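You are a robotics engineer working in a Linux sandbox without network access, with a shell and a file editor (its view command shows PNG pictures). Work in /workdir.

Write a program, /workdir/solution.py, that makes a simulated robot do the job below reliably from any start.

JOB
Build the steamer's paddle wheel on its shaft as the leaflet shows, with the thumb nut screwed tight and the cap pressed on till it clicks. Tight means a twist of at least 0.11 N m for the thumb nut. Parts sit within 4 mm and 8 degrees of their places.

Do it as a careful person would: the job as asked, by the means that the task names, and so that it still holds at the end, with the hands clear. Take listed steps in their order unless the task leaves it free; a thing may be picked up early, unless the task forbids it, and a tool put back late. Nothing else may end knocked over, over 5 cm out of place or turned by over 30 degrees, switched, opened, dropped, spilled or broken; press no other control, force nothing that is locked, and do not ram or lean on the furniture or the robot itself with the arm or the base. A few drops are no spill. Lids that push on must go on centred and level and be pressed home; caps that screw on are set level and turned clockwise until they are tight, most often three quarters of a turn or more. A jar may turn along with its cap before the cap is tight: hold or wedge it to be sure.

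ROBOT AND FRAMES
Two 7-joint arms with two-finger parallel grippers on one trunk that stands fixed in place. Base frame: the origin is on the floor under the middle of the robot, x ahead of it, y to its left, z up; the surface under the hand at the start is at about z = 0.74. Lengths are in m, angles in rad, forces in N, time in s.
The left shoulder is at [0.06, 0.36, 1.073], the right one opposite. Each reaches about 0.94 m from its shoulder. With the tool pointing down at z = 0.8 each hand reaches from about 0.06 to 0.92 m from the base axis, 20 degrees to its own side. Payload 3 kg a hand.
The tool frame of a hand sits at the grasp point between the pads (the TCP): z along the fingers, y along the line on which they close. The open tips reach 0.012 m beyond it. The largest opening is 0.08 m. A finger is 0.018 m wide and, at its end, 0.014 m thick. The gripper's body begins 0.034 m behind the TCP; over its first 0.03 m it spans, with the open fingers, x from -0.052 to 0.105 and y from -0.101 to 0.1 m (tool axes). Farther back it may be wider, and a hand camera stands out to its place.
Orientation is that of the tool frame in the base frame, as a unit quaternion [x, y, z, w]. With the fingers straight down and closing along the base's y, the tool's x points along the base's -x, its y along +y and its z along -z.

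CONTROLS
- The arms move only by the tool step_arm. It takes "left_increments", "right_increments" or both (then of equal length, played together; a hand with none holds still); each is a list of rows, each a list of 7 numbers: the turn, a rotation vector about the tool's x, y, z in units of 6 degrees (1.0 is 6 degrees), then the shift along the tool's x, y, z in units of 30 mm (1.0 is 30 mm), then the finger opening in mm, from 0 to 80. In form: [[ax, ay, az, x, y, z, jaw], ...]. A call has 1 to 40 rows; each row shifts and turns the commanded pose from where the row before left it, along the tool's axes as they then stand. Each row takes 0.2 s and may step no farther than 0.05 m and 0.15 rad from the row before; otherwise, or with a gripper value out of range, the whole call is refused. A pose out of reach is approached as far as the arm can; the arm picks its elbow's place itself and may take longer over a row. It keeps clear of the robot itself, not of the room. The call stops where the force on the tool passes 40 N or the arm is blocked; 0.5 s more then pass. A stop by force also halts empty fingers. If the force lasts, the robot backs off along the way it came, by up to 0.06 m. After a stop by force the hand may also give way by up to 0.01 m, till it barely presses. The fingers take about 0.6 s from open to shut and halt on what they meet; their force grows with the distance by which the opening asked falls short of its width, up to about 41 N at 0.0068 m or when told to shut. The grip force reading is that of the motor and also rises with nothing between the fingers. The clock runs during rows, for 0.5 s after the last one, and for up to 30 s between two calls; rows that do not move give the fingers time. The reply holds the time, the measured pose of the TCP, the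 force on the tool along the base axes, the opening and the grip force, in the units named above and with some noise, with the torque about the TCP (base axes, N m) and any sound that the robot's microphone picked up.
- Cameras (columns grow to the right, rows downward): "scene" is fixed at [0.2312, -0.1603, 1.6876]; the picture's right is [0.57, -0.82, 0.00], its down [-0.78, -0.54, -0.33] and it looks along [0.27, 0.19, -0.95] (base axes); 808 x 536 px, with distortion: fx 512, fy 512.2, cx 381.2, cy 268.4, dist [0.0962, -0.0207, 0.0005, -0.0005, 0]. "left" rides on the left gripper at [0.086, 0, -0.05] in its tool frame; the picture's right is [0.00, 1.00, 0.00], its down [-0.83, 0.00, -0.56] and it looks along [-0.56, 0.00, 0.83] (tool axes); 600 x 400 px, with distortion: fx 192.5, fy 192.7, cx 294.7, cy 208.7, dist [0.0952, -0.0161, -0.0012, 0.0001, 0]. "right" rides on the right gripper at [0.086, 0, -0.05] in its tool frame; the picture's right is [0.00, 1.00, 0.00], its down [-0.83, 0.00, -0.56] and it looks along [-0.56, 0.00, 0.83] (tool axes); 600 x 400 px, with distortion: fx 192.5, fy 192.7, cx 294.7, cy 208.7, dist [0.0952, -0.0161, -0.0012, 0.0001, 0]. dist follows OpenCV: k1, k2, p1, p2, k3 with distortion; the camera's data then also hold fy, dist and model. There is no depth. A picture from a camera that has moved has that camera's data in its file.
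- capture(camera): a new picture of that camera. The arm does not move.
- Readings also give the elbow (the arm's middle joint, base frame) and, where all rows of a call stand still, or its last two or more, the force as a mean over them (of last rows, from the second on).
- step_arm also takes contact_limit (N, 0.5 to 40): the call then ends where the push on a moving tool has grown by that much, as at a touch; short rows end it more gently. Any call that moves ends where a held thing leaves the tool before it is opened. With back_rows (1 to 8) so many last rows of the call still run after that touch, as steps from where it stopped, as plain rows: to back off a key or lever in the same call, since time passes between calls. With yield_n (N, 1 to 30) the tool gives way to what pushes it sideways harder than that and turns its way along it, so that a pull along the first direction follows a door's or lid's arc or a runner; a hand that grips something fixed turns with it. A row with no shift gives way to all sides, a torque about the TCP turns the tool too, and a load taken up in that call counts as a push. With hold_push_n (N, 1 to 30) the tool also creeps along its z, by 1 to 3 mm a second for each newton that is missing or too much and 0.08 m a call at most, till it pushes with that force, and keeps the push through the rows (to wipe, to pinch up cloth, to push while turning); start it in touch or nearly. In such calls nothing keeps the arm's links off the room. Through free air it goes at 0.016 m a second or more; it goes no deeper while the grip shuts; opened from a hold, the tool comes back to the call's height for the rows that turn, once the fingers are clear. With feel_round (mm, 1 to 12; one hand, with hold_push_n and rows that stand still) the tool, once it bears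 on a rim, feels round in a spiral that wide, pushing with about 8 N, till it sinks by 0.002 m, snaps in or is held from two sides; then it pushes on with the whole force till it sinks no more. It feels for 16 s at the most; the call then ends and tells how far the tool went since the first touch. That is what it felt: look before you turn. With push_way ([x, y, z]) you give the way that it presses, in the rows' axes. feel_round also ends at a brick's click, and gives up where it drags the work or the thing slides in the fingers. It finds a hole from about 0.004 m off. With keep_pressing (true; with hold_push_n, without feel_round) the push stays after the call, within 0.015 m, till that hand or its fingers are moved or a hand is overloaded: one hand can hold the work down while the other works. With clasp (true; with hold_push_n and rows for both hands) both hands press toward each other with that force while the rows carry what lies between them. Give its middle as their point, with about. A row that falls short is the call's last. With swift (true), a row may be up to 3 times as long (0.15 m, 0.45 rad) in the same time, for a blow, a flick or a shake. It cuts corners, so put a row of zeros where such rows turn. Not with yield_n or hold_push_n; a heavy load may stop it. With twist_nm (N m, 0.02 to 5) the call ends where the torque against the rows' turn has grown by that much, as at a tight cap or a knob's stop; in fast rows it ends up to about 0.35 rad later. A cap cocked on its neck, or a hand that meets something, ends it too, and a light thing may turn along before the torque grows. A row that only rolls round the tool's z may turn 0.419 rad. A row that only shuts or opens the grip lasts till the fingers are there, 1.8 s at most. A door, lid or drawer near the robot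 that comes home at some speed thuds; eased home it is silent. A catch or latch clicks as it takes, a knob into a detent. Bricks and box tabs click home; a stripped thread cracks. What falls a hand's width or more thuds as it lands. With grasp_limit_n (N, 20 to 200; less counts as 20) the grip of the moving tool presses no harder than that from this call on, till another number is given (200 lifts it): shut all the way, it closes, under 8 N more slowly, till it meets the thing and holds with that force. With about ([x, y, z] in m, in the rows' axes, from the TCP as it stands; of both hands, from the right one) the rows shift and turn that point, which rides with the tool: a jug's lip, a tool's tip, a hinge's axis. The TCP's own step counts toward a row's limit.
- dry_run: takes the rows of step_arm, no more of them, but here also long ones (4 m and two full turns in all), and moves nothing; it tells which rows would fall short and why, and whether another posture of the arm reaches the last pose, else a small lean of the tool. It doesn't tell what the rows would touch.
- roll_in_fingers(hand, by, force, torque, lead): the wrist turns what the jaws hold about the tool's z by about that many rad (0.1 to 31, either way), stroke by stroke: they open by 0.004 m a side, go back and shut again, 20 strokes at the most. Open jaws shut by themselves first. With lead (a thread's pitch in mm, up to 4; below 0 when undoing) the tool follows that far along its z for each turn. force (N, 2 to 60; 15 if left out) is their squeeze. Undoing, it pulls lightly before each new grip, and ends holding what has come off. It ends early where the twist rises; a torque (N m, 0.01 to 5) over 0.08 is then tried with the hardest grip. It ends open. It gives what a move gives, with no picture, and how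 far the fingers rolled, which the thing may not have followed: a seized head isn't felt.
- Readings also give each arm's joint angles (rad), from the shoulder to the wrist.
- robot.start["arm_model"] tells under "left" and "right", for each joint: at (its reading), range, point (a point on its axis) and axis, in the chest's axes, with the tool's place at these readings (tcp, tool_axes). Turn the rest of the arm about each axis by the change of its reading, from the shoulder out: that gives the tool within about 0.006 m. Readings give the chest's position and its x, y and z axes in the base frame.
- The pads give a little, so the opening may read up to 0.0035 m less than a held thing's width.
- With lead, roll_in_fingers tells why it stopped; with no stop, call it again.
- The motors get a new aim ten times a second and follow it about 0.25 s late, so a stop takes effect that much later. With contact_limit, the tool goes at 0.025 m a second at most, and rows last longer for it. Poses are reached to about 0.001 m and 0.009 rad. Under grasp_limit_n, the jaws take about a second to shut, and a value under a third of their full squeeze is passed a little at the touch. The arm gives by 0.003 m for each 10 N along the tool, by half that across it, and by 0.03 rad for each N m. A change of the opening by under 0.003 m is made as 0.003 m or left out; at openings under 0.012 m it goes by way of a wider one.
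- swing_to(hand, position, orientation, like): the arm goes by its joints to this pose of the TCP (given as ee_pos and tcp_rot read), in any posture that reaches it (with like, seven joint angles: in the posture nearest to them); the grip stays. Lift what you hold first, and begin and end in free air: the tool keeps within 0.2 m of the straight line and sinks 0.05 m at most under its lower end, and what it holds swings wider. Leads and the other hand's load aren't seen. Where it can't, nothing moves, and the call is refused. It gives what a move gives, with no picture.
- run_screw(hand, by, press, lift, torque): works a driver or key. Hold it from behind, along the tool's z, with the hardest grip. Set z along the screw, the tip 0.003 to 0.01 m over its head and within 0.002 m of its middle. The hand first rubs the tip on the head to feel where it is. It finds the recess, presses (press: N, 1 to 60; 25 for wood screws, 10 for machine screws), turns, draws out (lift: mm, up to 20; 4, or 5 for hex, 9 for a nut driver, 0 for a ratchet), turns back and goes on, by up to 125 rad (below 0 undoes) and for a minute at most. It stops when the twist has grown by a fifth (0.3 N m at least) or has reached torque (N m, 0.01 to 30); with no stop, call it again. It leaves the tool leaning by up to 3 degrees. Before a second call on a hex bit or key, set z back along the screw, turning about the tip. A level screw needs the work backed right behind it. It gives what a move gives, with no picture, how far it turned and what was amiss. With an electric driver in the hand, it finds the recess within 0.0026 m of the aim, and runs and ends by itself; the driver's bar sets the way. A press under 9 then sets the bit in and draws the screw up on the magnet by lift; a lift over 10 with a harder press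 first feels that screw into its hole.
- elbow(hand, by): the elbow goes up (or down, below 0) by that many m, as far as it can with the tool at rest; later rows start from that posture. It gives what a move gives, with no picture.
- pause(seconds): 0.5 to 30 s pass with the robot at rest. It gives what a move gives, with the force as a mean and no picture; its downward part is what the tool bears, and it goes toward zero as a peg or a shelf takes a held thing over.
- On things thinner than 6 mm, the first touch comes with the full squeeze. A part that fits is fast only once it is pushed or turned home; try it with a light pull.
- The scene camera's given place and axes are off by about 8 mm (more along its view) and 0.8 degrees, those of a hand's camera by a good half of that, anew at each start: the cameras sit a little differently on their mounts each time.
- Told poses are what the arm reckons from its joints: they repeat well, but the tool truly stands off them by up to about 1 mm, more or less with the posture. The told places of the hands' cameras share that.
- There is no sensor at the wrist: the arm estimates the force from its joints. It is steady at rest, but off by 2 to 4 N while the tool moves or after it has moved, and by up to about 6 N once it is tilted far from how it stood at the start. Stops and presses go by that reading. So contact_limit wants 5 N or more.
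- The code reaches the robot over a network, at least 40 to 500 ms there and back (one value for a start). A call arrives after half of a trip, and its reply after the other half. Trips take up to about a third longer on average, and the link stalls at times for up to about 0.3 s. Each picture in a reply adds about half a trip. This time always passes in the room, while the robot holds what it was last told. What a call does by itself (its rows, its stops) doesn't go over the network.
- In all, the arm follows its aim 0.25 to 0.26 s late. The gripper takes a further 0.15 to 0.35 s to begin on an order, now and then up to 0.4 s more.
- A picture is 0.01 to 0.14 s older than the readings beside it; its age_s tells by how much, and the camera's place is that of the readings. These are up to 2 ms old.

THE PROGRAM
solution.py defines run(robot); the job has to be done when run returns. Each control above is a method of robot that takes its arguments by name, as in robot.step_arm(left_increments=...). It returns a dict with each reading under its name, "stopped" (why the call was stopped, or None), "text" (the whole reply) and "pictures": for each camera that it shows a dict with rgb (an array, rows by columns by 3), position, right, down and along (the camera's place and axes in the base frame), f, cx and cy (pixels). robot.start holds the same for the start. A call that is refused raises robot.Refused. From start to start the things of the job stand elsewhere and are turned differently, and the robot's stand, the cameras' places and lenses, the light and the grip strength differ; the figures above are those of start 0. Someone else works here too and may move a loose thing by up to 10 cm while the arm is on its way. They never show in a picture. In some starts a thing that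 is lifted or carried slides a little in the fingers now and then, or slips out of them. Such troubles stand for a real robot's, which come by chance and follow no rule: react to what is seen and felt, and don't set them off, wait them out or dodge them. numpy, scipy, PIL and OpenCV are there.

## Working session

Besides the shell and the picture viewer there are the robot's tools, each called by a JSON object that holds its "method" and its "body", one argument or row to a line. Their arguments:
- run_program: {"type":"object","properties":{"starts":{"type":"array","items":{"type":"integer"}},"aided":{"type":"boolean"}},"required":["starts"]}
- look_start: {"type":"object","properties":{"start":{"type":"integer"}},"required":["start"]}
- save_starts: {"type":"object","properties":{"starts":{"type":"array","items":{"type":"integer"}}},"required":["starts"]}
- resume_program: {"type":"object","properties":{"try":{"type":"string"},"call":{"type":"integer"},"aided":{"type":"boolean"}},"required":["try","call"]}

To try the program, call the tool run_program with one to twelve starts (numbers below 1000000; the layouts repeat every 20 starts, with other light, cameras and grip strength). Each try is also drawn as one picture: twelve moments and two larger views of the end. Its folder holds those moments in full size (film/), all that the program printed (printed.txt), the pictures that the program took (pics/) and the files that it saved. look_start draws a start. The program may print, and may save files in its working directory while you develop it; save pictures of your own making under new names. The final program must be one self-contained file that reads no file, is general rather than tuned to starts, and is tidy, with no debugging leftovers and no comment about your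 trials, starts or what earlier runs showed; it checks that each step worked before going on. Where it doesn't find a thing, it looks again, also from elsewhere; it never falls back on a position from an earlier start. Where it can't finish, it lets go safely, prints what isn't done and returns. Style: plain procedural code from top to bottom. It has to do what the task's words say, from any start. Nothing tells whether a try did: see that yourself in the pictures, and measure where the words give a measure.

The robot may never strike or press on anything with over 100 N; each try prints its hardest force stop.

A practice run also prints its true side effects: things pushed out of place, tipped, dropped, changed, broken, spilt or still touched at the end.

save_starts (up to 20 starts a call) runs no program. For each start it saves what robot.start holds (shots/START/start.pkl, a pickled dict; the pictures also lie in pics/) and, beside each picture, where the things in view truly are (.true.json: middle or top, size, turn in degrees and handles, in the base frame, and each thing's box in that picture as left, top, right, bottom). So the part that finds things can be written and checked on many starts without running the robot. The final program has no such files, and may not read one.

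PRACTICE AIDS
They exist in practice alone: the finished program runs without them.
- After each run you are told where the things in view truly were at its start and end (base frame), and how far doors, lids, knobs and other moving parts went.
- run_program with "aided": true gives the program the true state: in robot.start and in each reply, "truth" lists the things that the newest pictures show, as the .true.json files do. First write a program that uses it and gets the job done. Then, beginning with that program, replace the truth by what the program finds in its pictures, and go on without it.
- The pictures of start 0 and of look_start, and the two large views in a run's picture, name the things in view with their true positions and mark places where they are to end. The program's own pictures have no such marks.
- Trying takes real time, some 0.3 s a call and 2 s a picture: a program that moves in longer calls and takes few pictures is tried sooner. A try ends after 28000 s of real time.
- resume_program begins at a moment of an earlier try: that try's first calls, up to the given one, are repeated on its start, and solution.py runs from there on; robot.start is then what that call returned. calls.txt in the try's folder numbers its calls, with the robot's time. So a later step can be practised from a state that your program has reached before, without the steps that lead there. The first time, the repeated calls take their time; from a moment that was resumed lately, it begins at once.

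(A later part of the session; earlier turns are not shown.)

```bash
cd /workdir/w; cat p3_move.py p4_plan.py
```

```text
# ---------------------------------------------------------------- the arms

ARM = {}
BOARD_Z = 0.749
HANDS = ("left", "right")
SIDE = {"left": 1, "right": -1}


class Unfinished(Exception):
    """A step of the job cannot be done."""


class Setback(Exception):
    """Something is not as expected; the step can be tried again."""


def wake(robot):
    start = robot.start
    chest = frame(start["chest position"])
    ARM.update(robot=robot, reading=start)
    for hand in HANDS:
        model = start["arm_model"][hand]
        rest = frame(model["tcp"])
        rest[:3, :3] = Rotation.from_matrix(np.array(model["tool_axes"]).T).as_matrix()
        ARM[hand] = {"aim": tool_of(hand), "jaw": 80.0, "rest": chest @ rest, "at": np.array(model["at"]),
                     "range": np.array(model["range"]), "axis": unit(np.array(model["axis"])),
                     "point": apply(chest, model["point"]), "load": None, "ground": BOARD_Z}


def tool_of(hand):
    pose = frame(ARM["reading"][hand + "_ee_pos"])
    pose[:3, :3] = Rotation.from_quat(ARM["reading"][hand + "_tcp_rot"]).as_matrix()
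    return pose


def gap_of(hand):
    return ARM["reading"][hand + "_finger_gap"]


def pointing(p, yaw, lean=0.0):
    """A tool pose, fingers down, facing along yaw with the camera behind; lean lowers the camera's side."""
    return frame(p, yaw) @ twist([0, 0, 0, 0, np.pi - lean, 0])


def forward(hand, angles):
    """The tool's pose at these joint angles, and its rates with each of them."""
    arm = ARM[hand]
    turns = Rotation.from_rotvec(arm["axis"] * (angles - arm["at"])[:, None]).as_matrix()
    pose, link, axes, points = np.eye(4), np.eye(4), [], []
    for turn, axis, point in zip(turns, arm["axis"], arm["point"]):
        axes.append(pose[:3, :3] @ axis)
        points.append(apply(pose, point))
        link[:3, :3], link[:3, 3] = turn, point - turn @ point
        pose = pose @ link
    pose = pose @ arm["rest"]
    return pose, np.vstack([np.cross(axes, pose[:3, 3] - points).T, np.array(axes).T])


def posture(hand, goal):
    """Joint angles that reach the goal with the elbow up and well within their ranges, or None."""
    arm = ARM[hand]
    low, high = arm["range"].T
    offset = goal[:3, 3] - arm["point"][0]
    angles = np.array([np.arctan2(offset[1], offset[0]) * arm["axis"][0, 2], 0.3, 0, 1.9, 0, 0.9, 0])
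    pose, rates = forward(hand, angles)
    roll = untwist(inv(pose) @ frame() @ np.block([[goal[:3, :3], pose[:3, 3:]], [np.zeros(3), 1]]))[5]
    angles[6] = roll * np.sign(rates[3:, 6] @ pose[:3, 2])
    moving = [0, 1, 3, 4, 5, 6]
    for _ in range(40):
        pose, rates = forward(hand, angles)
        miss = np.r_[goal[:3, 3] - pose[:3, 3], Rotation.from_matrix(goal[:3, :3] @ pose[:3, :3].T).as_rotvec()]
        if np.abs(miss).max() < 5e-4:
            middle = (low[6] + high[6]) / 2
            angles[6] = middle + wrap(angles[6] - middle)
            spare = np.where(np.arange(7) == 3, 0.05, 0.15)
            return angles if (angles > low + spare).all() and (angles < high - spare).all() and angles[3] > 0.75 else None
        rates = rates[:, moving]
        change = rates.T @ np.linalg.solve(rates @ rates.T + 1e-4 * np.eye(6), miss)
        angles[moving] += change / max(1, np.abs(change).max() / 0.4)
    return None


def strain(angles):
    """How awkward a posture is: stretched or folded, or with the wrist nearly straight or rolled far."""
    excess = [3 * (1.3 - angles[3]), 8 * (angles[3] - 2.75), 2 * (0.45 - angles[5])]
    return (np.maximum(excess, 0) ** 2).sum() + 0.3 * angles[4] ** 2 + 0.03 * (angles[6] + np.pi / 4) ** 2


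def call(control, hand, **options):
    """Runs one of the robot's own routines; the hand's aim is afterwards where it stands."""
    ARM["reading"] = reply = getattr(ARM["robot"], control)(hand=hand, **options)
    ARM[hand]["aim"] = tool_of(hand)
    return reply


def glide(hand, goal=None, jaw=None, pace=0.035, rest=0, **options):
    """Moves the tool along a straight line. Returns why it was stopped, or None."""
    arm = ARM[hand]
    start = arm["aim"]
    goal = start if goal is None else goal
    arm["jaw"] = arm["jaw"] if jaw is None else float(jaw)
    turn, shift = untwist(inv(start) @ goal)[3:], goal[:3, 3] - start[:3, 3]
    count = min(40 - rest, int(max(np.linalg.norm(shift) / pace, np.linalg.norm(turn) / 0.12)) + 1)
    rows = []
    for n in range(count):
        axes = start[:3, :3] @ Rotation.from_rotvec(turn * n / count).as_matrix()
        rows.append([*(turn / count / (6 * DEG)), *(axes.T @ shift / count / 0.03), arm["jaw"]])
    rows = [[float(x) for x in row] for row in rows] + [[0] * 6 + [arm["jaw"]]] * rest
    ARM["reading"] = reply = ARM["robot"].step_arm(**{hand + "_increments": rows}, **options)
    miss = untwist(inv(goal) @ tool_of(hand))
    lost = reply["stopped"] or "hold_push_n" in options or np.abs(miss / np.repeat([3 * MM, 2 * DEG], 3)).max() > 1
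    arm["aim"] = tool_of(hand) if lost else goal @ twist(miss * 0.5)
    return reply["stopped"]


def swing(hand, goal):
    """Goes through free air by the joints, into the elbow-up posture."""
    angles = posture(hand, goal)
    if angles is None:
        raise Unfinished(f"the {hand} hand cannot reach {np.round(goal[:3, 3], 3)}")
    call("swing_to", hand, position=goal[:3, 3].tolist(), like=angles.tolist(),
         orientation=Rotation.from_matrix(goal[:3, :3]).as_quat().tolist())


def look(hand):
    """A new picture from the hand's camera, placed by the same readings that the moves go by."""
    view = make_view(hand, ARM["robot"].capture(camera=hand)["pictures"][hand], gap=gap_of(hand))
    view["tool"] = view["told"] @ inv(EYE)
    view["tool"][:3, 3] = tool_of(hand)[:3, 3]
    view["told"] = view["tool"] @ EYE
    return view


def viewpoint(target, distance, yaw, lean):
    """The tool pose from which the hand's camera has the target in the middle of its picture."""
    pose = pointing((0, 0, 0), yaw, lean)
    eye = pose @ EYE
    pose[:3, 3] = np.asarray(target) - distance * eye[:3, 2] - eye[:3, 3]
    return pose


# ---------------------------------------------------------------- room for the hand

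FREE_Z = BOARD_Z + 0.18
WORLD = {}
BODY = [(-32, 32, -102, 102, -100, -34), (-52, 0, -30, 30, -100, -36), (30, 110, -26, 26, -85, -33),
        (-55, 55, -55, 55, -200, -100), (-95, 95, -95, 95, -300, -200)]
LEAFLET = np.array([(0.55 * h - 0.006, y, h) for h in np.arange(0, 0.27, 0.012) for y in span(0.26, 0.012)])


def hand_boxes(jaw):
    """The low and high corners of the boxes that hold the hand, in the tool's frame."""
    finger = [(-9, 9, jaw / 2, jaw / 2 + 15, -10, 12), (-11, 11, jaw / 2, jaw / 2 + 27, -36, -10)]
    boxes = np.array(BODY + finger + [(x0, x1, -y1, -y0, z0, z1) for x0, x1, y0, y1, z0, z1 in finger]) * MM
    return boxes[:, 0::2], boxes[:, 1::2]


def others(*things):
    """The shape and pose of all else that is known to stand about."""
    return [(SHAPES[t["kind"]], t["pose"]) for t in WORLD["things"]
            if not t["hand"] and not any(t is thing for thing in things)]


def thinned(points):
    return points[np.unique(np.round(points / (4 * MM)), axis=0, return_index=True)[1]]


def obstacles(*but):
    """Points on everything that stands on the board, and on the leaflet behind it."""
    clouds = [apply(pose, model["point"]) for model, pose in others(*but)]
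    return thinned(np.vstack(clouds + [apply(WORLD["leaflet"], LEAFLET)]))


def room(pose, jaw, points):
    """How far the hand at this pose is from the nearest of the points, and its body from the board."""
    low, high = hand_boxes(jaw)
    local = apply(inv(pose), points)
    local = local[(np.abs(local[:, :2]) < 0.15).all(1), None]
    gaps = np.linalg.norm(np.maximum(np.maximum(low - local, local - high), 0), axis=2)
    lowest = pose[2, 3] + np.minimum(low * pose[2, :3], high * pose[2, :3]).sum(1)
    return min(gaps.min(initial=0.04), lowest[:len(BODY)].min() - BOARD_Z)


def cramp(pose, jaw, points):
    """How badly the hand lacks room at this pose."""
    clear = room(pose, jaw, points)
    return (max(0, 0.018 - clear) / 0.007) ** 2 if clear > 2.5 * MM else np.inf


def effort(hand, pose, jaw, points):
    """How bad a pose is to work at; infinite where it is out of reach or has no room."""
    tight = cramp(pose, jaw, points)
    angles = posture(hand, pose) if np.isfinite(tight) else None
    if angles is None or posture(hand, raised(pose, max(0.04, FREE_Z + 0.06 - pose[2, 3]))) is None:
        return np.inf
    return strain(angles) + tight


def hanging(hand, pose):
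    """How far the hand and its load reach below the TCP."""
    load = ARM[hand]["load"]
    points = np.array([[0, 0, 0.015], [0.11, 0, -0.033]])
    if load:
        points = np.vstack([points, apply(load["pose"], SHAPES[load["kind"]]["point"])])
    return -(points @ pose[2, :3]).min()


def travel(hand, goal, jaw=None):
    """Goes up, across in the free air over the board, and down to the goal."""
    start, ends = ARM[hand]["aim"], []
    for extra in np.arange(0, 0.1, 0.015):
        ends = [raised(p, max(0, FREE_Z + extra + hanging(hand, p) - p[2, 3])) for p in (start, goal)]
        first, last = (posture(hand, p) for p in ends)
        if first is None or last is None:
            break
        way = [forward(hand, first + t * (last - first))[0] for t in np.linspace(0.1, 0.9, 7)]
        leaflet = apply(WORLD["leaflet"], LEAFLET)
        if all(p[2, 3] - hanging(hand, p) > FREE_Z - 0.004 and room(p, 80, leaflet) > 0.005 for p in way):
            break
    if ends[0][2, 3] > start[2, 3] + 2 * MM:
        glide(hand, ends[0], pace=0.045)
    swing(hand, ends[1])
    return glide(hand, goal, jaw)


def take_turn(hand):
    """Parks the other hand out of this one's way."""
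    ARM["busy"], other = hand, HANDS[hand == "left"]
    berth = pointing((0.36, 0.42 * SIDE[other], 1.05), 0)
    if np.linalg.norm(tool_of(other)[:3, 3] - berth[:3, 3]) > 0.02:
        travel(other, berth)
```

```bash
cd /workdir/w; cat p5_find.py
```

```text
# ---------------------------------------------------------------- finding the things

# For each kind of part: heights and radius of the discs that it fills (mm), and its colour against the wood's
# as logarithms of the brightness, of red over green and of blue over green, each with its spread.
LOOKS = {"wheel": ((12,), 45, (-0.4, -0.15, 0.33), (0.45, 0.15, 0.2)),
         "rim": ((4,), 67, (-0.9, 0.9, 0.2), (0.6, 0.4, 0.25)),
         "sleeve": ((6, 22, 38), 11, (-2, 0.2, 0.2), (0.6, 0.3, 0.3)),
         "pulley": ((11,), 22, (0.4, -0.17, 0.37), (0.35, 0.12, 0.15)),
         "nut": ((11,), 13, (0, 0.1, -0.7), (0.45, 0.15, 0.3)),
         "collar": ((8,), 11, (0.4, -0.14, 0.32), (0.35, 0.12, 0.15)),
         "cap": ((8,), 8, (-1.6, 0.15, 0.2), (0.7, 0.25, 0.25))}
ANGULAR = ("wheel", "shaft", "rim", "paddle", "pulley")


def level_grid(x, y):
    return np.dstack(np.meshgrid(x, y, indexing="ij"))


def plan_view(views, grid, z):
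    """The views' colours on a level grid; NaN where a view does not show it."""
    points = np.dstack([grid, np.full(grid.shape[:2], z)])
    colours = []
    for view in views:
        uv = pixels(view, points)
        shown = (uv > 2).all(2) & (uv + 3 < view["rgb"].shape[1::-1]).all(2)
        colours.append(np.where(shown[..., None], np.maximum(sample(view["smooth"], uv), 0) + 2, np.nan))
    return np.array(colours)


def tones(views, grid, z):
    """Plan views of the colours against the wood's, in the terms of LOOKS."""
    board = WORLD["board"]["pose"]
    on_board = level_grid(span(0.14, 0.01), span(0.3, 0.01)) @ board[:2, :2].T + board[:2, 3]
    wood = np.nanmedian(plan_view(views, on_board, BOARD_Z), (1, 2), keepdims=True)
    red, green, blue = np.moveaxis(np.log(plan_view(views, grid, z) / wood), 3, 0)
    return np.stack([green, red - green, blue - green], 3)


def mean_shown(layers):
    return np.nansum(layers, 0) / np.maximum(np.isfinite(layers).sum(0), 1)


def best_place(image, grid, yaws, pattern):
    """The pose on a plan view at which a pattern, a function of its own coordinates, agrees best with it."""
    step, guesses = grid[1, 0, 0] - grid[0, 0, 0], []
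    for yaw in yaws:
        own = level_grid(span(0.3, step), span(0.4, step)) @ frame(yaw=yaw)[:2, :2]
        score = cv2.filter2D(image, -1, pattern(own), borderType=cv2.BORDER_CONSTANT)
        guesses.append((score.max(), *grid.reshape(-1, 2)[score.argmax()], yaw))
    _, x, y, yaw = max(guesses)
    return frame((x, y, BOARD_Z), yaw)


def find_board(views):
    """The wooden board: the oblong that is warmer in colour than the table round it."""
    def framed_oblong(own):
        outside = (np.abs(own) - [0.15, 0.31]).max(2)
        return np.sign(-outside) * (outside < 0.04)

    grid = level_grid(np.arange(0.25, 0.95, 0.004), np.arange(-0.55, 0.6, 0.004))
    colours = plan_view(views, grid, BOARD_Z)
    warmth = np.log(colours[..., :2].mean(3) / colours[..., 2])
    wood = np.nansum(np.sign(warmth - np.nanpercentile(warmth, 25, axis=(1, 2), keepdims=True) - 0.25), 0)
    board = item("board", best_place(wood, grid, span(24, 1.5) * DEG, framed_oblong), (5, 5, 0.3, 0, 0, 2))
    fit(views, [board], reaches=(14, 10, 6), mount=(4, 0.5))
    MOUNT.clear()
    return board


def find_leaflet(views):
    """The leaflet's foot: the long straight edge behind the board where the table's grey turns to white."""
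    board = WORLD["board"]["pose"]
    grid = level_grid(np.arange(0.03, 0.4, 0.002), span(0.42, 0.002)) + board[:2, 3]
    light = mean_shown(np.maximum(tones(views, grid, BOARD_Z - 6 * MM)[..., 0], -0.6))
    light[(grid - board[:2, 3]) @ board[:2, 0] < 0.155] = np.median(light)
    return best_place(light, grid, yaw_of(board) + span(16, 0.5) * DEG,
                      lambda own: np.sign(own[..., 0]) * (np.abs(own) < [0.008, 0.21]).all(2))


def view_from(hand, target, distance, yaw, lean):
    """A view of the target from the reachable side that is nearest to the one asked for."""
    points = obstacles()
    poses = [(viewpoint(target, distance, yaw + turn, lean), turn) for turn in span(180, 15) * DEG]
    costs = [effort(hand, pose, 80, points) + 3 * abs(turn) for pose, turn in poses]
    travel(hand, poses[np.argmin(costs)][0], jaw=80)
    return look(hand)


def calibrate(views, board):
    """Finds how each camera sits on its hand, from the board with its racked paddles and from the open fingertips."""
    fit(views, [board], reaches=(20, 14, 10, 6), mount=(5, 0.5), slack=(0.4, 0.03))
    board["kind"] = "kit"
    pads = [item("pad", frame(yaw=turn) @ frame((0, 0.04, 0)), (0,) * 6, "each") for turn in (0, np.pi)]
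    for reaches, marks in (((8, 6, 5, 4, 3), []), ((5, 4, 3), pads), ((2, 2, 1.5), pads)):
        board["pose"][2, 3] = BOARD_Z
        fit(views, [board] + marks, reaches=reaches, mount=(5, 0.5), slack=(0.5, 0.05))


def standing(thing, hand):
    """Readies for a fit a thing that stands upright on the board, whose height each arm reckons a little differently."""
    thing["pose"][2, 3] = ARM[hand]["ground"] + 2 * MM * (thing["kind"] == "paddle")
    return loosen(thing, 2, 2, 0.4, 0, 0, 2 * (thing["kind"] in ANGULAR))


def likely_spots(kind, views):
    """The places on the board that have the part's colour and size and are not taken by another, best first."""
    heights, radius, colour, spread = LOOKS[kind]
    step, board = 1.5 * MM, WORLD["board"]["pose"]
    grid = level_grid(span(0.3, step), span(0.42, step)) + board[:2, 3]
    away = np.linalg.norm(level_grid(*[span((radius + 7) * MM, step)] * 2), axis=2) / MM
    disc, ring = away < radius - 1, (away > radius + 1.5) & (away < radius + 7)
    likeness = np.mean([mean_shown(np.exp(-0.5 * (((tones(views, grid, BOARD_Z + h * MM) - colour) / spread) ** 2).sum(3)))
                        for h in heights], 0)
    score = cv2.filter2D(likeness, -1, disc / disc.sum() - ring / ring.sum())
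    score[(np.abs((grid - board[:2, 3]) @ board[:2, :2]) > [0.17, 0.33]).any(2)] = 0
    for thing in WORLD["things"]:
        if thing["kind"] in LOOKS and not thing["hand"]:
            score[np.linalg.norm(grid - thing["pose"][:2, 3], axis=2) < 0.8 * (radius + LOOKS[thing["kind"]][1]) * MM] = 0
    spots = []
    while score.max() > 0.08 and len(spots) < 3:
        spots.append((score.max(), grid.reshape(-1, 2)[score.argmax()]))
        score[np.linalg.norm(grid - spots[-1][1], axis=2) < 1.5 * radius * MM] = 0
    return spots


def locate(kind, views):
    """The part of this kind that the views show best, or None."""
    best, blocks, hand = (0, None), others(), views[-1]["hand"]
    for likeness, spot in likely_spots(kind, views):
        part = item(kind, frame((*spot, BOARD_Z)))
        search(views, part, span(5, 1), span(5, 1), yaw=span(21, 3) if kind == "rim" else (0,), blocks=blocks)
        fit(views, [standing(part, hand)], blocks, reaches=(3, 2))
        if kind in ANGULAR:
            search(views, part, yaw=(0, 45) if kind == "rim" else np.arange(0, 90, 7.5), blocks=blocks, within=7.5)
        fit(views, [standing(part, hand)], blocks, reaches=(2, 1.5))
        if part["match"] > 0.55 and likeness * part["match"] > best[0]:
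            best = (likeness * part["match"], part)
    return best[1]


def survey():
    """Looks the board over with both hands, and finds how their cameras sit and where the leaflet stands."""
    WORLD.update(things=[], leaflet=frame((0.88, 0, BOARD_Z)))
    views = []
    for hand in sorted(HANDS, key=lambda h: SIDE[h] * tool_of(h)[1, 3]):
        travel(hand, viewpoint((0.62, 0.03 + 0.25 * SIDE[hand], BOARD_Z), 0.4, 0, -22 * DEG))
        views.append(look(hand))
    board = WORLD["board"] = find_board(views)
    WORLD["leaflet"] = board["pose"] @ frame((0.15, 0, 0))
    for hand in ("right", "left"):
        take_turn(hand)
        for x, y, yaw, lean in ((0.04, 0.17, 0, -22), (0, 0.05, 70, -5), (-0.02, 0.17, 150, -15)):
            target = apply(board["pose"], (x, y * SIDE[hand], 0))
            views.append(view_from(hand, target, 0.29, -yaw * SIDE[hand] * DEG, lean * DEG))
    calibrate(views, board)
    WORLD["leaflet"] = find_leaflet(views)
    WORLD["things"] = [item(kind, board["pose"] @ place) for kind, place in FITTINGS]
    WORLD["things"] += [item("paddle", board["pose"] @ place) for place in RACK_PLACES]
    return views


def look_for(kind, near):
    """Looks from more and more places, beginning near a point, till a part of this kind is seen."""
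    spots = apply(WORLD["board"]["pose"], [(x, y, 0) for x in (-0.07, 0.07) for y in (-0.2, 0, 0.2)])
    views = []
    for spot in [near] + sorted(spots, key=lambda s: np.linalg.norm(s - near)):
        hand = ARM["busy"] if SIDE[ARM["busy"]] * spot[1] > -0.12 else HANDS[int(spot[1] < 0)]
        take_turn(hand)
        views += [view_from(hand, spot, 0.28, yaw * DEG, -15 * DEG) for yaw in (-60, 60)]
        part = locate(kind, views[-4:])
        if part:
            return part
    raise Unfinished(f"the {kind} is nowhere to be seen")


def sight(views, thing, held=(), reach=4, turn=6):
    """Finds a standing thing anew in close views, along with what the hand holds. Tells whether it is there."""
    hand, blocks = views[-1]["hand"], others(thing)
    if reach:
        in_hand = [(SHAPES[part["kind"]], placed(part, views[-1])) for part in held]
        search(views[-1:], standing(thing, hand), span(reach, 1), span(reach, 1),
               yaw=span(turn * (thing["kind"] in ANGULAR), 1.5), blocks=blocks + in_hand)
    fit(views, [standing(thing, hand), *held], blocks, reaches=(4, 2.5, 1.5, 1.5) if reach else (2, 1.5))
    if thing["kind"] in ("rim", "wheel") and thing["match"] > 0.6:
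        ARM[hand]["ground"] = np.clip(thing["pose"][2, 3], BOARD_Z - 2 * MM, BOARD_Z + 2 * MM)
    standing(thing, hand)
    return thing["match"] > 0.6
```

```bash
cd /workdir/w; cat p6_job.py; cat dev.py m5.py m6.py mk.py
```

```text
# ---------------------------------------------------------------- handling the parts

# For each kind of part: the height of the grip over its foot and its width there (mm), and the turn that repeats it.
GRIP = {"rim": (20, 25, 90), "sleeve": (49, 22, 0), "paddle": (62, 5, 180), "pulley": (14.5, 44, 90),
        "collar": (14, 22, 0), "nut": (17, 26, 0), "cap": (15.5, 16, 0)}
SEAT = {"rim": 26, "sleeve": 44, "top rim": 92, "pulley": 110, "collar": 122, "nut": 132, "cap": 148}
SLOTS = [frame(yaw=n * np.pi / 4) @ frame((48 * MM, 0, 26 * MM)) for n in range(8)]
SHAFT_TIP = 0.157
LEAN = 18 * DEG


def built(kind):
    return [seat for other, seat in WORLD["built"] if other == kind]


def grasp_pose(part, yaw, lean):
    return pointing(apply(part["pose"], (0, 0, (GRIP[part["kind"]][0] + 7 * abs(np.sin(lean))) * MM)), yaw, lean)


def grasps(part):
    """The ways to take the part if the wheel were not there, easiest first: effort, hand, yaw and lean."""
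    kind, points = part["kind"], obstacles(part, WORLD["wheel"])
    turns = {"paddle": (0, 180), "rim": np.arange(22.5, 360, 45)}.get(kind, np.arange(0, 360, 15))
    leans = {"paddle": [LEAN], "rim": [0]}.get(kind, [0, LEAN, -LEAN])
    usual = "right" if kind == "paddle" else ARM["busy"]
    ways = [(effort(hand, grasp_pose(part, yaw, lean), GRIP[kind][1] + 12, points) + (lean != leans[0])
             + (hand != usual) * (2 if kind == "paddle" else 0.3), hand, yaw, lean)
            for hand in HANDS for yaw in yaw_of(part["pose"]) + np.array(turns) * DEG for lean in leans]
    return sorted(way for way in ways if np.isfinite(way[0]))


def crowded(pose, points, rimmed):
    """Whether the stand at this pose, with or without a rim on it, would touch any of the points."""
    away = np.linalg.norm(points[:, :2] - pose[:2, 3], axis=1)
    return (away < np.where(rimmed & (points[:, 2] > BOARD_Z + 0.023), 0.071, 0.047)).any()


def best_grasp(parts, ways, points):
    """Of these parts and their ways, the easiest with the wheel where it stands: effort, part, hand, yaw and lean."""
    pose, best = WORLD["wheel"]["pose"], (np.inf, None, None, 0, 0)
    if crowded(pose, points, True):
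        return best
    wheel = thinned(apply(pose, SHAPES["wheel"]["point"]))
    at_wheel = {hand: effort(hand, pointing(apply(pose, (0, 0, SHAFT_TIP + 0.04)), 0), 40, points) for hand in HANDS}
    for part, own in zip(parts, ways):
        radius = np.linalg.norm(SHAPES[part["kind"]]["point"][:, :2], axis=1).max()
        if built("rim") and np.linalg.norm((part["pose"] - pose)[:2, 3]) < radius + 0.07:
            continue
        for hard, hand, yaw, lean in own:
            if hard + at_wheel[hand] < best[0]:
                hard += at_wheel[hand] + cramp(grasp_pose(part, yaw, lean), GRIP[part["kind"]][1] + 12, wheel)
                best = min(best, (hard, part, hand, yaw, lean), key=lambda way: way[0])
    return best


def move_wheel(goal):
    """Lifts the stand a little by its shaft and sets it down at the goal."""
    wheel, points = WORLD["wheel"], obstacles(WORLD["wheel"])
    height, width = (0.143, 26) if built("nut") else (0.147, 7.5)
    shift, turn = (goal - wheel["pose"])[:3, 3] * (1, 1, 0), wrap(yaw_of(goal) - yaw_of(wheel["pose"]))

    def grip(yaw, share=0.0):
        return pointing(apply(wheel["pose"], (0, 0, height)) + share * shift, yaw + share * turn)

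    def cost(hand, yaw):
        efforts = [effort(hand, grip(yaw, share), 40, points) for share in (0, 0.5, 1)]
        if np.isinf(max(efforts)) or abs(posture(hand, grip(yaw, 1))[6] - posture(hand, grip(yaw))[6]) > abs(turn) + 1:
            return np.inf
        return max(efforts) + (hand != ARM["busy"])

    hard, hand, yaw = min((cost(hand, yaw), hand, yaw) for hand in HANDS for yaw in span(180, 20) * DEG)
    if np.isinf(hard):
        raise Unfinished("the stand cannot be moved")
    note("move wheel", hand, r1(shift, 1000), r1(turn / DEG))  #DEV
    take_turn(hand)
    travel(hand, raised(grip(yaw), 0.045), jaw=width + 14)
    if not sight([look(hand)], wheel):
        raise Setback("the stand is not where it was")
    before = wheel["pose"]
    if glide(hand, grip(yaw), pace=0.01, contact_limit=8):
        raise Setback("the fingers met something at the shaft")
    glide(hand, jaw=0)
    in_hand = inv(tool_of(hand)) @ before
    blocked = any(crowded(frame(share * shift) @ before, points, False) for share in np.linspace(0.1, 0.9, 9))
    for share, pace in ((0, 0.003), (0.5, 0.008), (1, 0.008)):
        if glide(hand, raised(grip(yaw, share), 0.026 if blocked else 0.007), pace=pace):
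            break
    glide(hand, raised(ARM[hand]["aim"], grip(yaw)[2, 3] - ARM[hand]["aim"][2, 3]), pace=0.002)
    glide(hand, jaw=width + 14)
    wheel["pose"] = frame((tool_of(hand) @ in_hand)[:3, 3], yaw_of(tool_of(hand) @ in_hand))
    glide(hand, raised(ARM[hand]["aim"], 0.045), pace=0.02)
    found = sight([look(hand)], wheel)
    WORLD["moved"] = WORLD["moved"] @ inv(before) @ wheel["pose"]
    if not found:
        raise Setback("the stand is not where it was put")


def plan_grasp(parts):
    """The part to take next, and the hand, yaw and lean for it; the stand is shifted first if it is in the way."""
    wheel, board = WORLD["wheel"], inv(WORLD["board"]["pose"])
    here, points, ways = wheel["pose"], obstacles(wheel), [grasps(part) for part in parts]
    least, best = best_grasp(parts, ways, points)[0], here
    bounds = np.maximum(np.abs(apply(board, here[:3, 3])[:2]), (0.12, 0.27))
    for distance in np.arange(0.015, 0.16, 0.015):
        bother = 2 + 15 * distance
        for way in circle(distance, 16) if bother < least else ():
            path = [frame((*share * way, 0)) @ here for share in np.linspace(0.1, 1, 10)]
            on_board = (np.abs(apply(board, path[-1][:3, 3])[:2]) < bounds).all()
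            if on_board and not any(crowded(pose, points, bool(built("rim"))) for pose in path):
                wheel["pose"] = path[-1]
                hard = best_grasp(parts, ways, points)[0] + bother
                least, best = (hard, path[-1]) if hard < least else (least, best)
    wheel["pose"] = here
    if np.isinf(least):
        raise Unfinished(f"there is no room to take the {parts[0]['kind']}")
    if best is not here:
        move_wheel(best)
    hard, *grasp = best_grasp(parts, ways, points)
    if np.isinf(hard):
        raise Setback("the stand is still in the way")
    note("grasp", parts[0]["kind"], grasp[1], r1(hard), r1(np.array(grasp[2:]) / DEG))  #DEV
    return grasp


def seat_pose(seat, turn=0.0):
    return WORLD["wheel"]["pose"] @ seat @ frame(yaw=turn)


def next_slot(hand, wanted):
    """Which of the wanted slots the hand reaches best; the stand is turned if it reaches none of them well."""
    points, paddles = obstacles(WORLD["wheel"]), [item("paddle", seat_pose(slot)) for slot in SLOTS]
    efforts = np.array([effort(hand, grasp_pose(p, yaw_of(p["pose"]) + np.pi, LEAN), 17, points) for p in paddles])
    easy = efforts < efforts.min() + 1
    if not easy.any():
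        raise Unfinished("the rim's slots cannot be reached")
    steps = 0
    if not easy[wanted].any():
        steps = max(range(-3, 5), key=lambda k: (np.roll(easy, -k)[wanted].sum(), -abs(k)))
        move_wheel(WORLD["wheel"]["pose"] @ frame(yaw=steps * np.pi / 4))
    return SLOTS[min(wanted, key=lambda n: efforts[(n + steps) % 8])]


def holding(part):
    """Whether the fingers are still as far apart as the part is wide."""
    return -3.5 < gap_of(part["hand"]) / MM - GRIP[part["kind"]][1] < 1.5


def pick(part, hand, yaw, lean):
    """Takes the part from where it stands, and notes how it sits in the fingers."""
    kind = part["kind"]
    height, width, _ = GRIP[kind]
    take_turn(hand)
    travel(hand, raised(grasp_pose(part, yaw, lean), 0.05), jaw=width + 12)
    views = [look(hand)]
    if not sight(views, part):
        raise Setback(f"the {kind} is not where it was")
    if kind == "paddle":
        yaw += wrap(yaw_of(part["pose"]) - yaw, np.pi)
        part["pose"] = frame(part["pose"][:3, 3], yaw + np.pi)
    goal = grasp_pose(part, yaw, lean)
    glide(hand, raised(goal, 0.018))
    if glide(hand, goal, pace=0.005, contact_limit=8):
        raise Setback(f"the fingers met something at the {kind}")
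    views.append(look(hand))
    if not sight(views, part, reach=0):
        raise Setback(f"the {kind} is not between the fingers")
    glide(hand, jaw=0)
    part.update(pose=inv(tool_of(hand)) @ part["pose"], hand=hand)
    part["pose"][1, 3] -= apply(part["pose"], (0, 0, height * MM))[1]
    ARM[hand]["load"] = part
    if holding(part):
        glide(hand, raised(ARM[hand]["aim"], 0.012), pace=0.006)
    if not holding(part):
        raise Setback(f"the {kind} is not in the fingers")


def sight_shaft(views, held):
    """Corrects the bare stand's place by the top of its shaft."""
    wheel, hand = WORLD["wheel"], views[-1]["hand"]
    shaft = standing(item("shaft", wheel["pose"]), hand)
    search(views[:1], shaft, span(3, 0.5), span(3, 0.5), blocks=[(SHAPES[held["kind"]], placed(held, views[0]))])
    fit(views, [shaft, held], reaches=(2.5, 1.5, 1.5))
    wheel["pose"] = shaft["pose"]


def plan_seat(part, seat):
    """The turn about its own axis at which the held part is best brought to its seat."""
    if part["kind"] == "paddle":
        return 0.0
    points = obstacles(WORLD["wheel"])
    over = frame((0, 0, max(seat[2, 3], 0.1)))
    return min(np.arange(0, 360, GRIP[part["kind"]][2] or 15) * DEG,
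               key=lambda turn: effort(part["hand"], seat_pose(over, turn) @ inv(part["pose"]), 40, points))


def foot_height(part):
    """How high the held part's foot is over the stand's."""
    return (inv(WORLD["wheel"]["pose"]) @ tool_of(part["hand"]) @ part["pose"])[2, 3]


def lower(part, seat, depth):
    """Brings the held part over its seat, steering by pictures of both, and lowers its foot to that height."""
    hand, wheel, turn = part["hand"], WORLD["wheel"], plan_seat(part, seat)
    entry = seat[2, 3] + 6 * MM if part["kind"] == "paddle" else SHAFT_TIP

    def over(height):
        return raised(seat_pose(seat, turn), height - seat[2, 3]) @ inv(part["pose"])

    travel(hand, over(entry + 0.03))
    for attempt in range(3):
        loosen(part, 0.6, 0.2, 0.4, 0.3, 0.3, 1 * (part["kind"] in ANGULAR))
        if not holding(part):
            raise Setback(f"the {part['kind']} has left the fingers")
        views = [look(hand)]
        if not sight(views, wheel, [part]):
            raise Setback("the stand is not where it was")
        glide(hand, over(entry + 0.014), pace=0.01)
        views.append(look(hand))
        if built("rim"):
            sight(views, wheel, [part], reach=0)
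        else:
            sight_shaft(views, part)
        glide(hand, over(entry + 0.004), pace=0.005)
        glide(hand, over(depth), pace=0.0015 if part["kind"] == "paddle" else 0.005, contact_limit=7)
        note("lowered", part["kind"], r1(foot_height(part), 1000), "of", r1(depth, 1000))  #DEV
        if foot_height(part) < depth + 2.5 * MM:
            return turn
        glide(hand, over(entry + 0.03), pace=0.01)
    raise Setback(f"the {part['kind']} does not go on")


def let_go(hand, rise=0.04):
    part = ARM[hand]["load"]
    glide(hand, jaw=GRIP[part["kind"]][1] + 12)
    part.update(pose=tool_of(hand) @ part["pose"], hand=None)
    ARM[hand]["load"] = None
    glide(hand, raised(ARM[hand]["aim"], rise), pace=0.02)


def height_over_seat(part, seat, turn, hand):
    """Looks how far over its seat a part on the wheel has stayed; None if it is not seen there."""
    views, blocks = [look(hand)], others(part, WORLD["wheel"])
    part["pose"] = seat_pose(seat, turn)
    search(views, part, z=np.arange(-2, 34 if part["kind"] != "sleeve" else 82, 1.0), blocks=others(part))
    loosen(part, 1, 1, 2, 2, 2, 3 * (part["kind"] in ANGULAR))
    fit(views, [standing(WORLD["wheel"], hand), part], blocks)
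    note("on wheel", sm(inv(seat_pose(seat, turn)) @ part["pose"]), r1(part["match"] * 100))  #DEV
    return (inv(seat_pose(seat)) @ part["pose"])[2, 3] if part["match"] > 0.5 else None


def build_in(part, seat):
    WORLD["things"] = [thing for thing in WORLD["things"] if thing is not part]
    WORLD["built"].append((part["kind"], seat))
    SHAPES["wheel"] = joined(WORLD["built"])


def leaning(slot, lean):
    """A paddle that leans sideways in its slot."""
    return item("paddle", seat_pose(slot) @ twist([0, 0, 5 * MM, lean, 0, 0]) @ frame((0, 0, -5 * MM)))


def lean_in(slot, views):
    """How far the paddle in this slot is seen to lean."""
    blocks = [(SHAPES[kind], seat_pose(seat)) for kind, seat in WORLD["built"] if not np.allclose(seat, slot)]
    leans = span(9, 1.5) * DEG
    scores = [search(views, leaning(slot, lean), blocks=blocks)[0] for lean in leans]
    note("lean", r1(leans[np.argmax(scores)] / DEG), r1(np.array(scores)[[0, 1, 6, -2, -1]], 100))  #DEV
    return leans[np.argmax(scores)]


def leaning_slots():
    """Looks down on the wheel from two sides for paddles that do not stand straight."""
    hand, wheel = ARM["busy"], WORLD["wheel"]
    views = [view_from(hand, apply(wheel["pose"], (0, 0, 0.09)), 0.21, yaw * DEG, -22 * DEG) for yaw in (-45, 45)]
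    if not sight(views, wheel):
        raise Setback("the stand is not where it was")
    return [n for n, slot in enumerate(SLOTS) if abs(lean_in(slot, views)) > 4 * DEG]


def right_paddles():
    """Sets upright any paddle that leans in its slot, so that the top rim meets all their tabs."""
    hand, wheel = "right", WORLD["wheel"]
    for _ in range(12):
        wanted = leaning_slots()
        if not wanted:
            return
        slot = next_slot(hand, wanted)

        def grip(lean=0.0):
            upright = grasp_pose(leaning(slot, 0), yaw_of(seat_pose(slot)) + np.pi, LEAN)
            return frame(apply(leaning(slot, lean)["pose"], (0, 0, 0.064)) - upright[:3, 3]) @ upright

        take_turn(hand)
        travel(hand, raised(grip(), 0.035), jaw=16)
        views = [look(hand)]
        if not sight(views, wheel):
            raise Setback("the stand is not where it was")
        astride = grip(lean_in(slot, views))
        glide(hand, raised(astride, 0.024), pace=0.008)
        if not glide(hand, astride, pace=0.004, contact_limit=6):
            glide(hand, grip(), pace=0.002)
            glide(hand, jaw=0)
            glide(hand, jaw=14)
        glide(hand, raised(ARM[hand]["aim"], 0.035), pace=0.01)
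    raise Unfinished("the paddles do not stay upright")


def screw_down(nut):
    """Runs the nut down its thread and turns it on till it takes the stand round with it."""
    hand, wheel, points = nut["hand"], WORLD["wheel"], obstacles(WORLD["wheel"])
    grip = apply(wheel["pose"], (0, 0, (SEAT["nut"] + GRIP["nut"][0]) * MM))
    yaw = yaw_of(ARM[hand]["aim"]) + np.pi
    yaw += min(span(90, 15) * DEG, key=lambda turn: abs(turn) + max(
        effort(hand, pointing(grip, yaw + turn + more * DEG), 40, points) for more in (-40, 0, 40)))
    glide(hand, jaw=40)
    glide(hand, pointing(grip + (0, 0, foot_height(nut) - SEAT["nut"] * MM), yaw))
    for _ in range(6):
        reply = call("roll_in_fingers", hand, by=25, lead=1.25, force=15, torque=0.16)
        if not reply["stopped"]:
            continue
        before = wheel["pose"]
        glide(hand, pointing(grip, yaw + 20 * DEG), jaw=40)
        glide(hand, jaw=0)
        for turn in (5, -10, -25):
            glide(hand, pointing(grip, yaw + turn * DEG))
            sight([look(hand)], wheel, reach=1, turn=16)
            note("tighten", turn, r1(yaw_of(inv(before) @ wheel["pose"]) / DEG))  #DEV
            if yaw_of(inv(before) @ wheel["pose"]) < -7 * DEG:
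                WORLD["moved"] = WORLD["moved"] @ inv(before) @ wheel["pose"]
                return
    raise Unfinished("the thumb nut does not come tight")


def press_home(cap):
    """Pushes the cap down the shaft, harder each time, till it is heard to click."""
    hand = cap["hand"]
    for limit in (12, 20, 30):
        glide(hand, raised(ARM[hand]["aim"], -0.012), pace=0.002, contact_limit=limit)
        note("cap", limit, r1(foot_height(cap), 1000))  #DEV
        if any(word in ARM["reading"]["text"] for word in ("snap", "click")):
            return


def fit_part(name):
    """One step of the leaflet: takes the part, sets it in its place and sees that it sits there."""
    kind = name.split()[-1]
    parts = [thing for thing in WORLD["things"] if thing["kind"] == kind]
    if kind == "rim":
        parts = [min(parts, key=lambda part: np.linalg.norm((part["pose"] - WORLD["wheel"]["pose"])[:2, 3]))]
    part, hand, yaw, lean = plan_grasp(parts)
    if name == "top rim":
        right_paddles()
    free = [n for n, slot in enumerate(SLOTS) if not any(np.allclose(slot, seat) for seat in built("paddle"))]
    seat = next_slot(hand, free) if kind == "paddle" else frame((0, 0, SEAT[name] * MM))
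    pick(part, hand, yaw, lean)
    depth = {"paddle": 0.0268, "nut": 0.1395, "cap": 0.1495}.get(kind, max(seat[2, 3], 0.125 - GRIP[kind][0] * MM))
    turn = lower(part, seat, depth)
    if kind == "nut":
        screw_down(part)
    if kind == "cap":
        press_home(part)
    let_go(hand)
    height = height_over_seat(part, seat, turn, hand)
    if height is None or height > 2.5 * MM:
        raise Setback(f"the {name} does not sit in its place")
    build_in(part, seat)


# ---------------------------------------------------------------- the job

STEPS = ["rim", "sleeve"] + ["paddle"] * 8 + ["top rim", "pulley", "collar", "nut", "cap"]


def take_stock():
    views = survey()
    WORLD.update(built=[("stand", np.eye(4))], moved=np.eye(4))
    SHAPES["wheel"] = joined(WORLD["built"])
    for kind in ("wheel", "rim", "rim", "sleeve", "pulley", "nut", "collar", "cap"):
        WORLD["things"].append(locate(kind, views) or look_for(kind, WORLD["board"]["pose"][:3, 3]))
        if kind == "wheel":
            WORLD["wheel"] = WORLD["things"][-1]


def put_back():
    """Returns the stand to where it stood, if it was shifted or turned by much."""
    if np.linalg.norm(WORLD["moved"][:2, 3]) > 0.02 or abs(yaw_of(WORLD["moved"])) > 20 * DEG:
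        move_wheel(WORLD["wheel"]["pose"] @ inv(WORLD["moved"]))


# ======================= DEV HARNESS
import pickle, time, base64, zlib, sys
np.set_printoptions(suppress=True, linewidth=220)
DEV = {"n": 0, "truth": {}, "views": [], "loud": 1}
NAMES = {'wheel shaft stand': 'stand', 'wheel rim': 'rim', 'spacer sleeve': 'sleeve', 'paddle board': 'paddle',
         'belt pulley': 'pulley', 'thrust collar': 'collar', 'thumb nut': 'nut', 'shaft cap': 'cap'}
say = print
def print(*a):
    with open("log.txt", "a") as f: say(*a, file=f)
def sm(T): return np.round(untwist(T) / np.repeat([MM, DEG], 3), 1)
def r1(v, k=1): return np.round(np.array(v) * k, 1)
class Spy:
    def __init__(s, robot): s.r = robot; s.start = robot.start; s.Refused = robot.Refused
    def __getattr__(s, name):
        def f(**kw):
            DEV["n"] += 1; t = time.time()
            r = getattr(s.r, name)(**kw)
            DEV["last"] = r.get("truth") or DEV.get("last")
            hand = kw.get("hand") or kw.get("camera") or [k for k in kw if k.endswith("increments")][0].split("_")[0]
            if name != "capture":
                known = ("time_s", "left_", "right_", "chest", "left joints allow", "right joints allow")
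                extra = [l for l in r["text"].split("\n") if l.strip() and not l.strip().startswith(known) and l.strip() != r["stopped"]]
                opts = {k: v for k, v in kw.items() if not k.endswith("increments") and k not in ("hand", "position", "orientation", "like")}
                if opts or extra or r["stopped"] or DEV["loud"] > 1:
                    print(f"#{DEV['n']} t{r['time_s']:.0f} {name} {hand[0]} {opts} p{r1(r[hand + '_ee_pos'], 1000)} F{r1(r[hand + '_contact_force'])} Tz{r[hand + '_ft_torque'][2]:.2f} gap{r[hand + '_finger_gap'] * 1000:.1f} gf{r[hand + '_gripper_force']:.0f}", (r["stopped"] or "")[:75], *extra)
            return r
        return f
_look, _fit = look, fit
def look(hand):
    v = _look(hand); v["n"] = DEV["n"]
    DEV["views"].append({k: v[k] for k in ("n", "hand", "told", "tool", "gap")})
    pickle.dump(DEV["views"], open("views.pkl", "wb"))
    audit(v)
    return v
def fit(views, things, blocks=(), **kw):
    before = [t["pose"].copy() for t in things]
    _fit(views, things, blocks, **kw)
    if not DEV["loud"]: return
    DEV.setdefault("fits", []).append({"views": [(v["n"], v["slack"], v["bias"]) for v in views], "before": before, "things": [dict(t) for t in things], "built": list(WORLD.get("built", [])), "mount": dict(MOUNT), "kw": kw,
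        "blocks": [([k for k in SHAPES if SHAPES[k] is b][0], p) for b, p in blocks]})
    pickle.dump(DEV["fits"], open("fits.pkl", "wb"))
    if DEV["loud"] > 0.5: print(f" fit{len(DEV['fits']) - 1}", [v["n"] for v in views][-3:], *[f"| {t['kind']} {'in ' + str(sm(t['pose'] @ twist([0,0,0,0,np.pi,0]))) if t['hand'] else str(r1(t['pose'][:3, 3], 1000)) + f' y{yaw_of(t['pose']) / DEG:.1f}'} d{sm(inv(b) @ t['pose'])} m{t['match']:.2f} n{t['seen']:.0f}" for t, b in list(zip(things, before))[:3]])
def save(name):
    arm = {k: v for k, v in ARM.items() if k not in ("robot", "reading")}
    pickle.dump((arm, MOUNT, WORLD, DEV["n"], DEV["views"], {k: v for k, v in ARM["reading"].items() if k != "pictures"}), open(f"state_{name}.pkl", "wb"))
    print(f"== saved {name} at call {DEV['n']} t{ARM['reading']['time_s']:.0f}")
def restore(robot):
    arm, mount, world, DEV["n"], DEV["views"], reading = pickle.loads(zlib.decompress(base64.b64decode(STATE)))
    ARM.update(arm, robot=Spy(robot), reading=reading); MOUNT.update(mount); WORLD.update(world)
    SHAPES["wheel"] = joined(WORLD["built"])
def note(*a): print(" ", *a)
def truth(kind):
    return [(r1(t["centre"], 1000).tolist(), t["yaw"], t["tilt"]) for t in DEV["last"] or [] if NAMES.get(t["name"]) == kind]
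def part_of(kind): return [p for p in WORLD["things"] if p["kind"] == kind][0]
MID = {"wheel": 78.5, "rim": 9, "sleeve": 24, "paddle": 36, "pulley": 6, "collar": 5, "nut": 7, "cap": 7.5}
def audit(v):
    if not WORLD.get("wheel") or not DEV.get("last"): return
    mine = [(t["kind"], (tool_of(t["hand"]) if t["hand"] else np.eye(4)) @ t["pose"], bool(t["hand"])) for t in WORLD["things"] if t["kind"] in MID]
    mine += [(k, WORLD["wheel"]["pose"] @ s, False) for k, s in WORLD["built"][1:]]
    for t in DEV["last"]:
        k = NAMES.get(t["name"], "").replace("stand", "wheel")
        own = [(np.array(t["centre"]) - apply(p, (0, 0, MID[k] * MM)), h) for kk, p, h in mine if kk == k]
        if not own: continue
        d, h = min(own, key=lambda o: np.linalg.norm(o[0]))
        key = (k, tuple(np.round(np.array(t["centre"]) / 0.006)))
        if (np.linalg.norm(d[:3 if h else 2]) > (3.5 if h else 15 if k == "paddle" else 5) * MM or t["tilt"] > 2) and key not in DEV.setdefault("told", set()):
            DEV["told"].add(key); print(f"  TRUTH #{DEV['n']} {k}{' held' * h} at {r1(t['centre'], 1000)} off {r1(d, 1000)} tilt {t['tilt']}")

def run(robot):
    wake(Spy(robot)); DEV['loud']=1; name='stock'
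    try:
        take_stock(); save('stock')
        for n,name in enumerate(STEPS):
            fit_part(name); save(f'{n}')
        put_back(); save('end'); say('done')
    except (Setback,Unfinished,robot.Refused) as e:
        print('STOP',repr(e)); say('STOP',name,repr(e)); save('stop'); look(ARM['busy'])
    except Exception:
        import traceback; say(traceback.format_exc()[-500:])

def run(robot):
    restore(robot); DEV['loud']=1; name='top rim'
    try:
        fit_part(name); save('top'); print(leaning_slots()); say(truth('paddle'))
    except (Setback,Unfinished,robot.Refused) as e:
        print('STOP',repr(e)); say('STOP',name,repr(e)); save('stop'); look(ARM['busy'])
    except Exception:
        import traceback; say(traceback.format_exc()[-500:])
"""mk.py main.py [state.pkl] -> solution.py"""
import sys,glob,base64,zlib
s=''.join(open(f).read() for f in sorted(glob.glob('/workdir/w/p[0-9]_*.py')))
if len(sys.argv)>1:
    s+=open('/workdir/w/dev.py').read()
    if len(sys.argv)>2: s+='STATE=%r\n'%base64.b64encode(zlib.compress(open(sys.argv[2],'rb').read())).decode()
    s+=open(sys.argv[1]).read()
else:
    s=''.join(l for l in s.splitlines(True) if not l.rstrip().endswith('#DEV'))
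compile(s,'solution.py','exec'); open('/workdir/solution.py','w').write(s); print(len(s.split('\n')),'lines')
```

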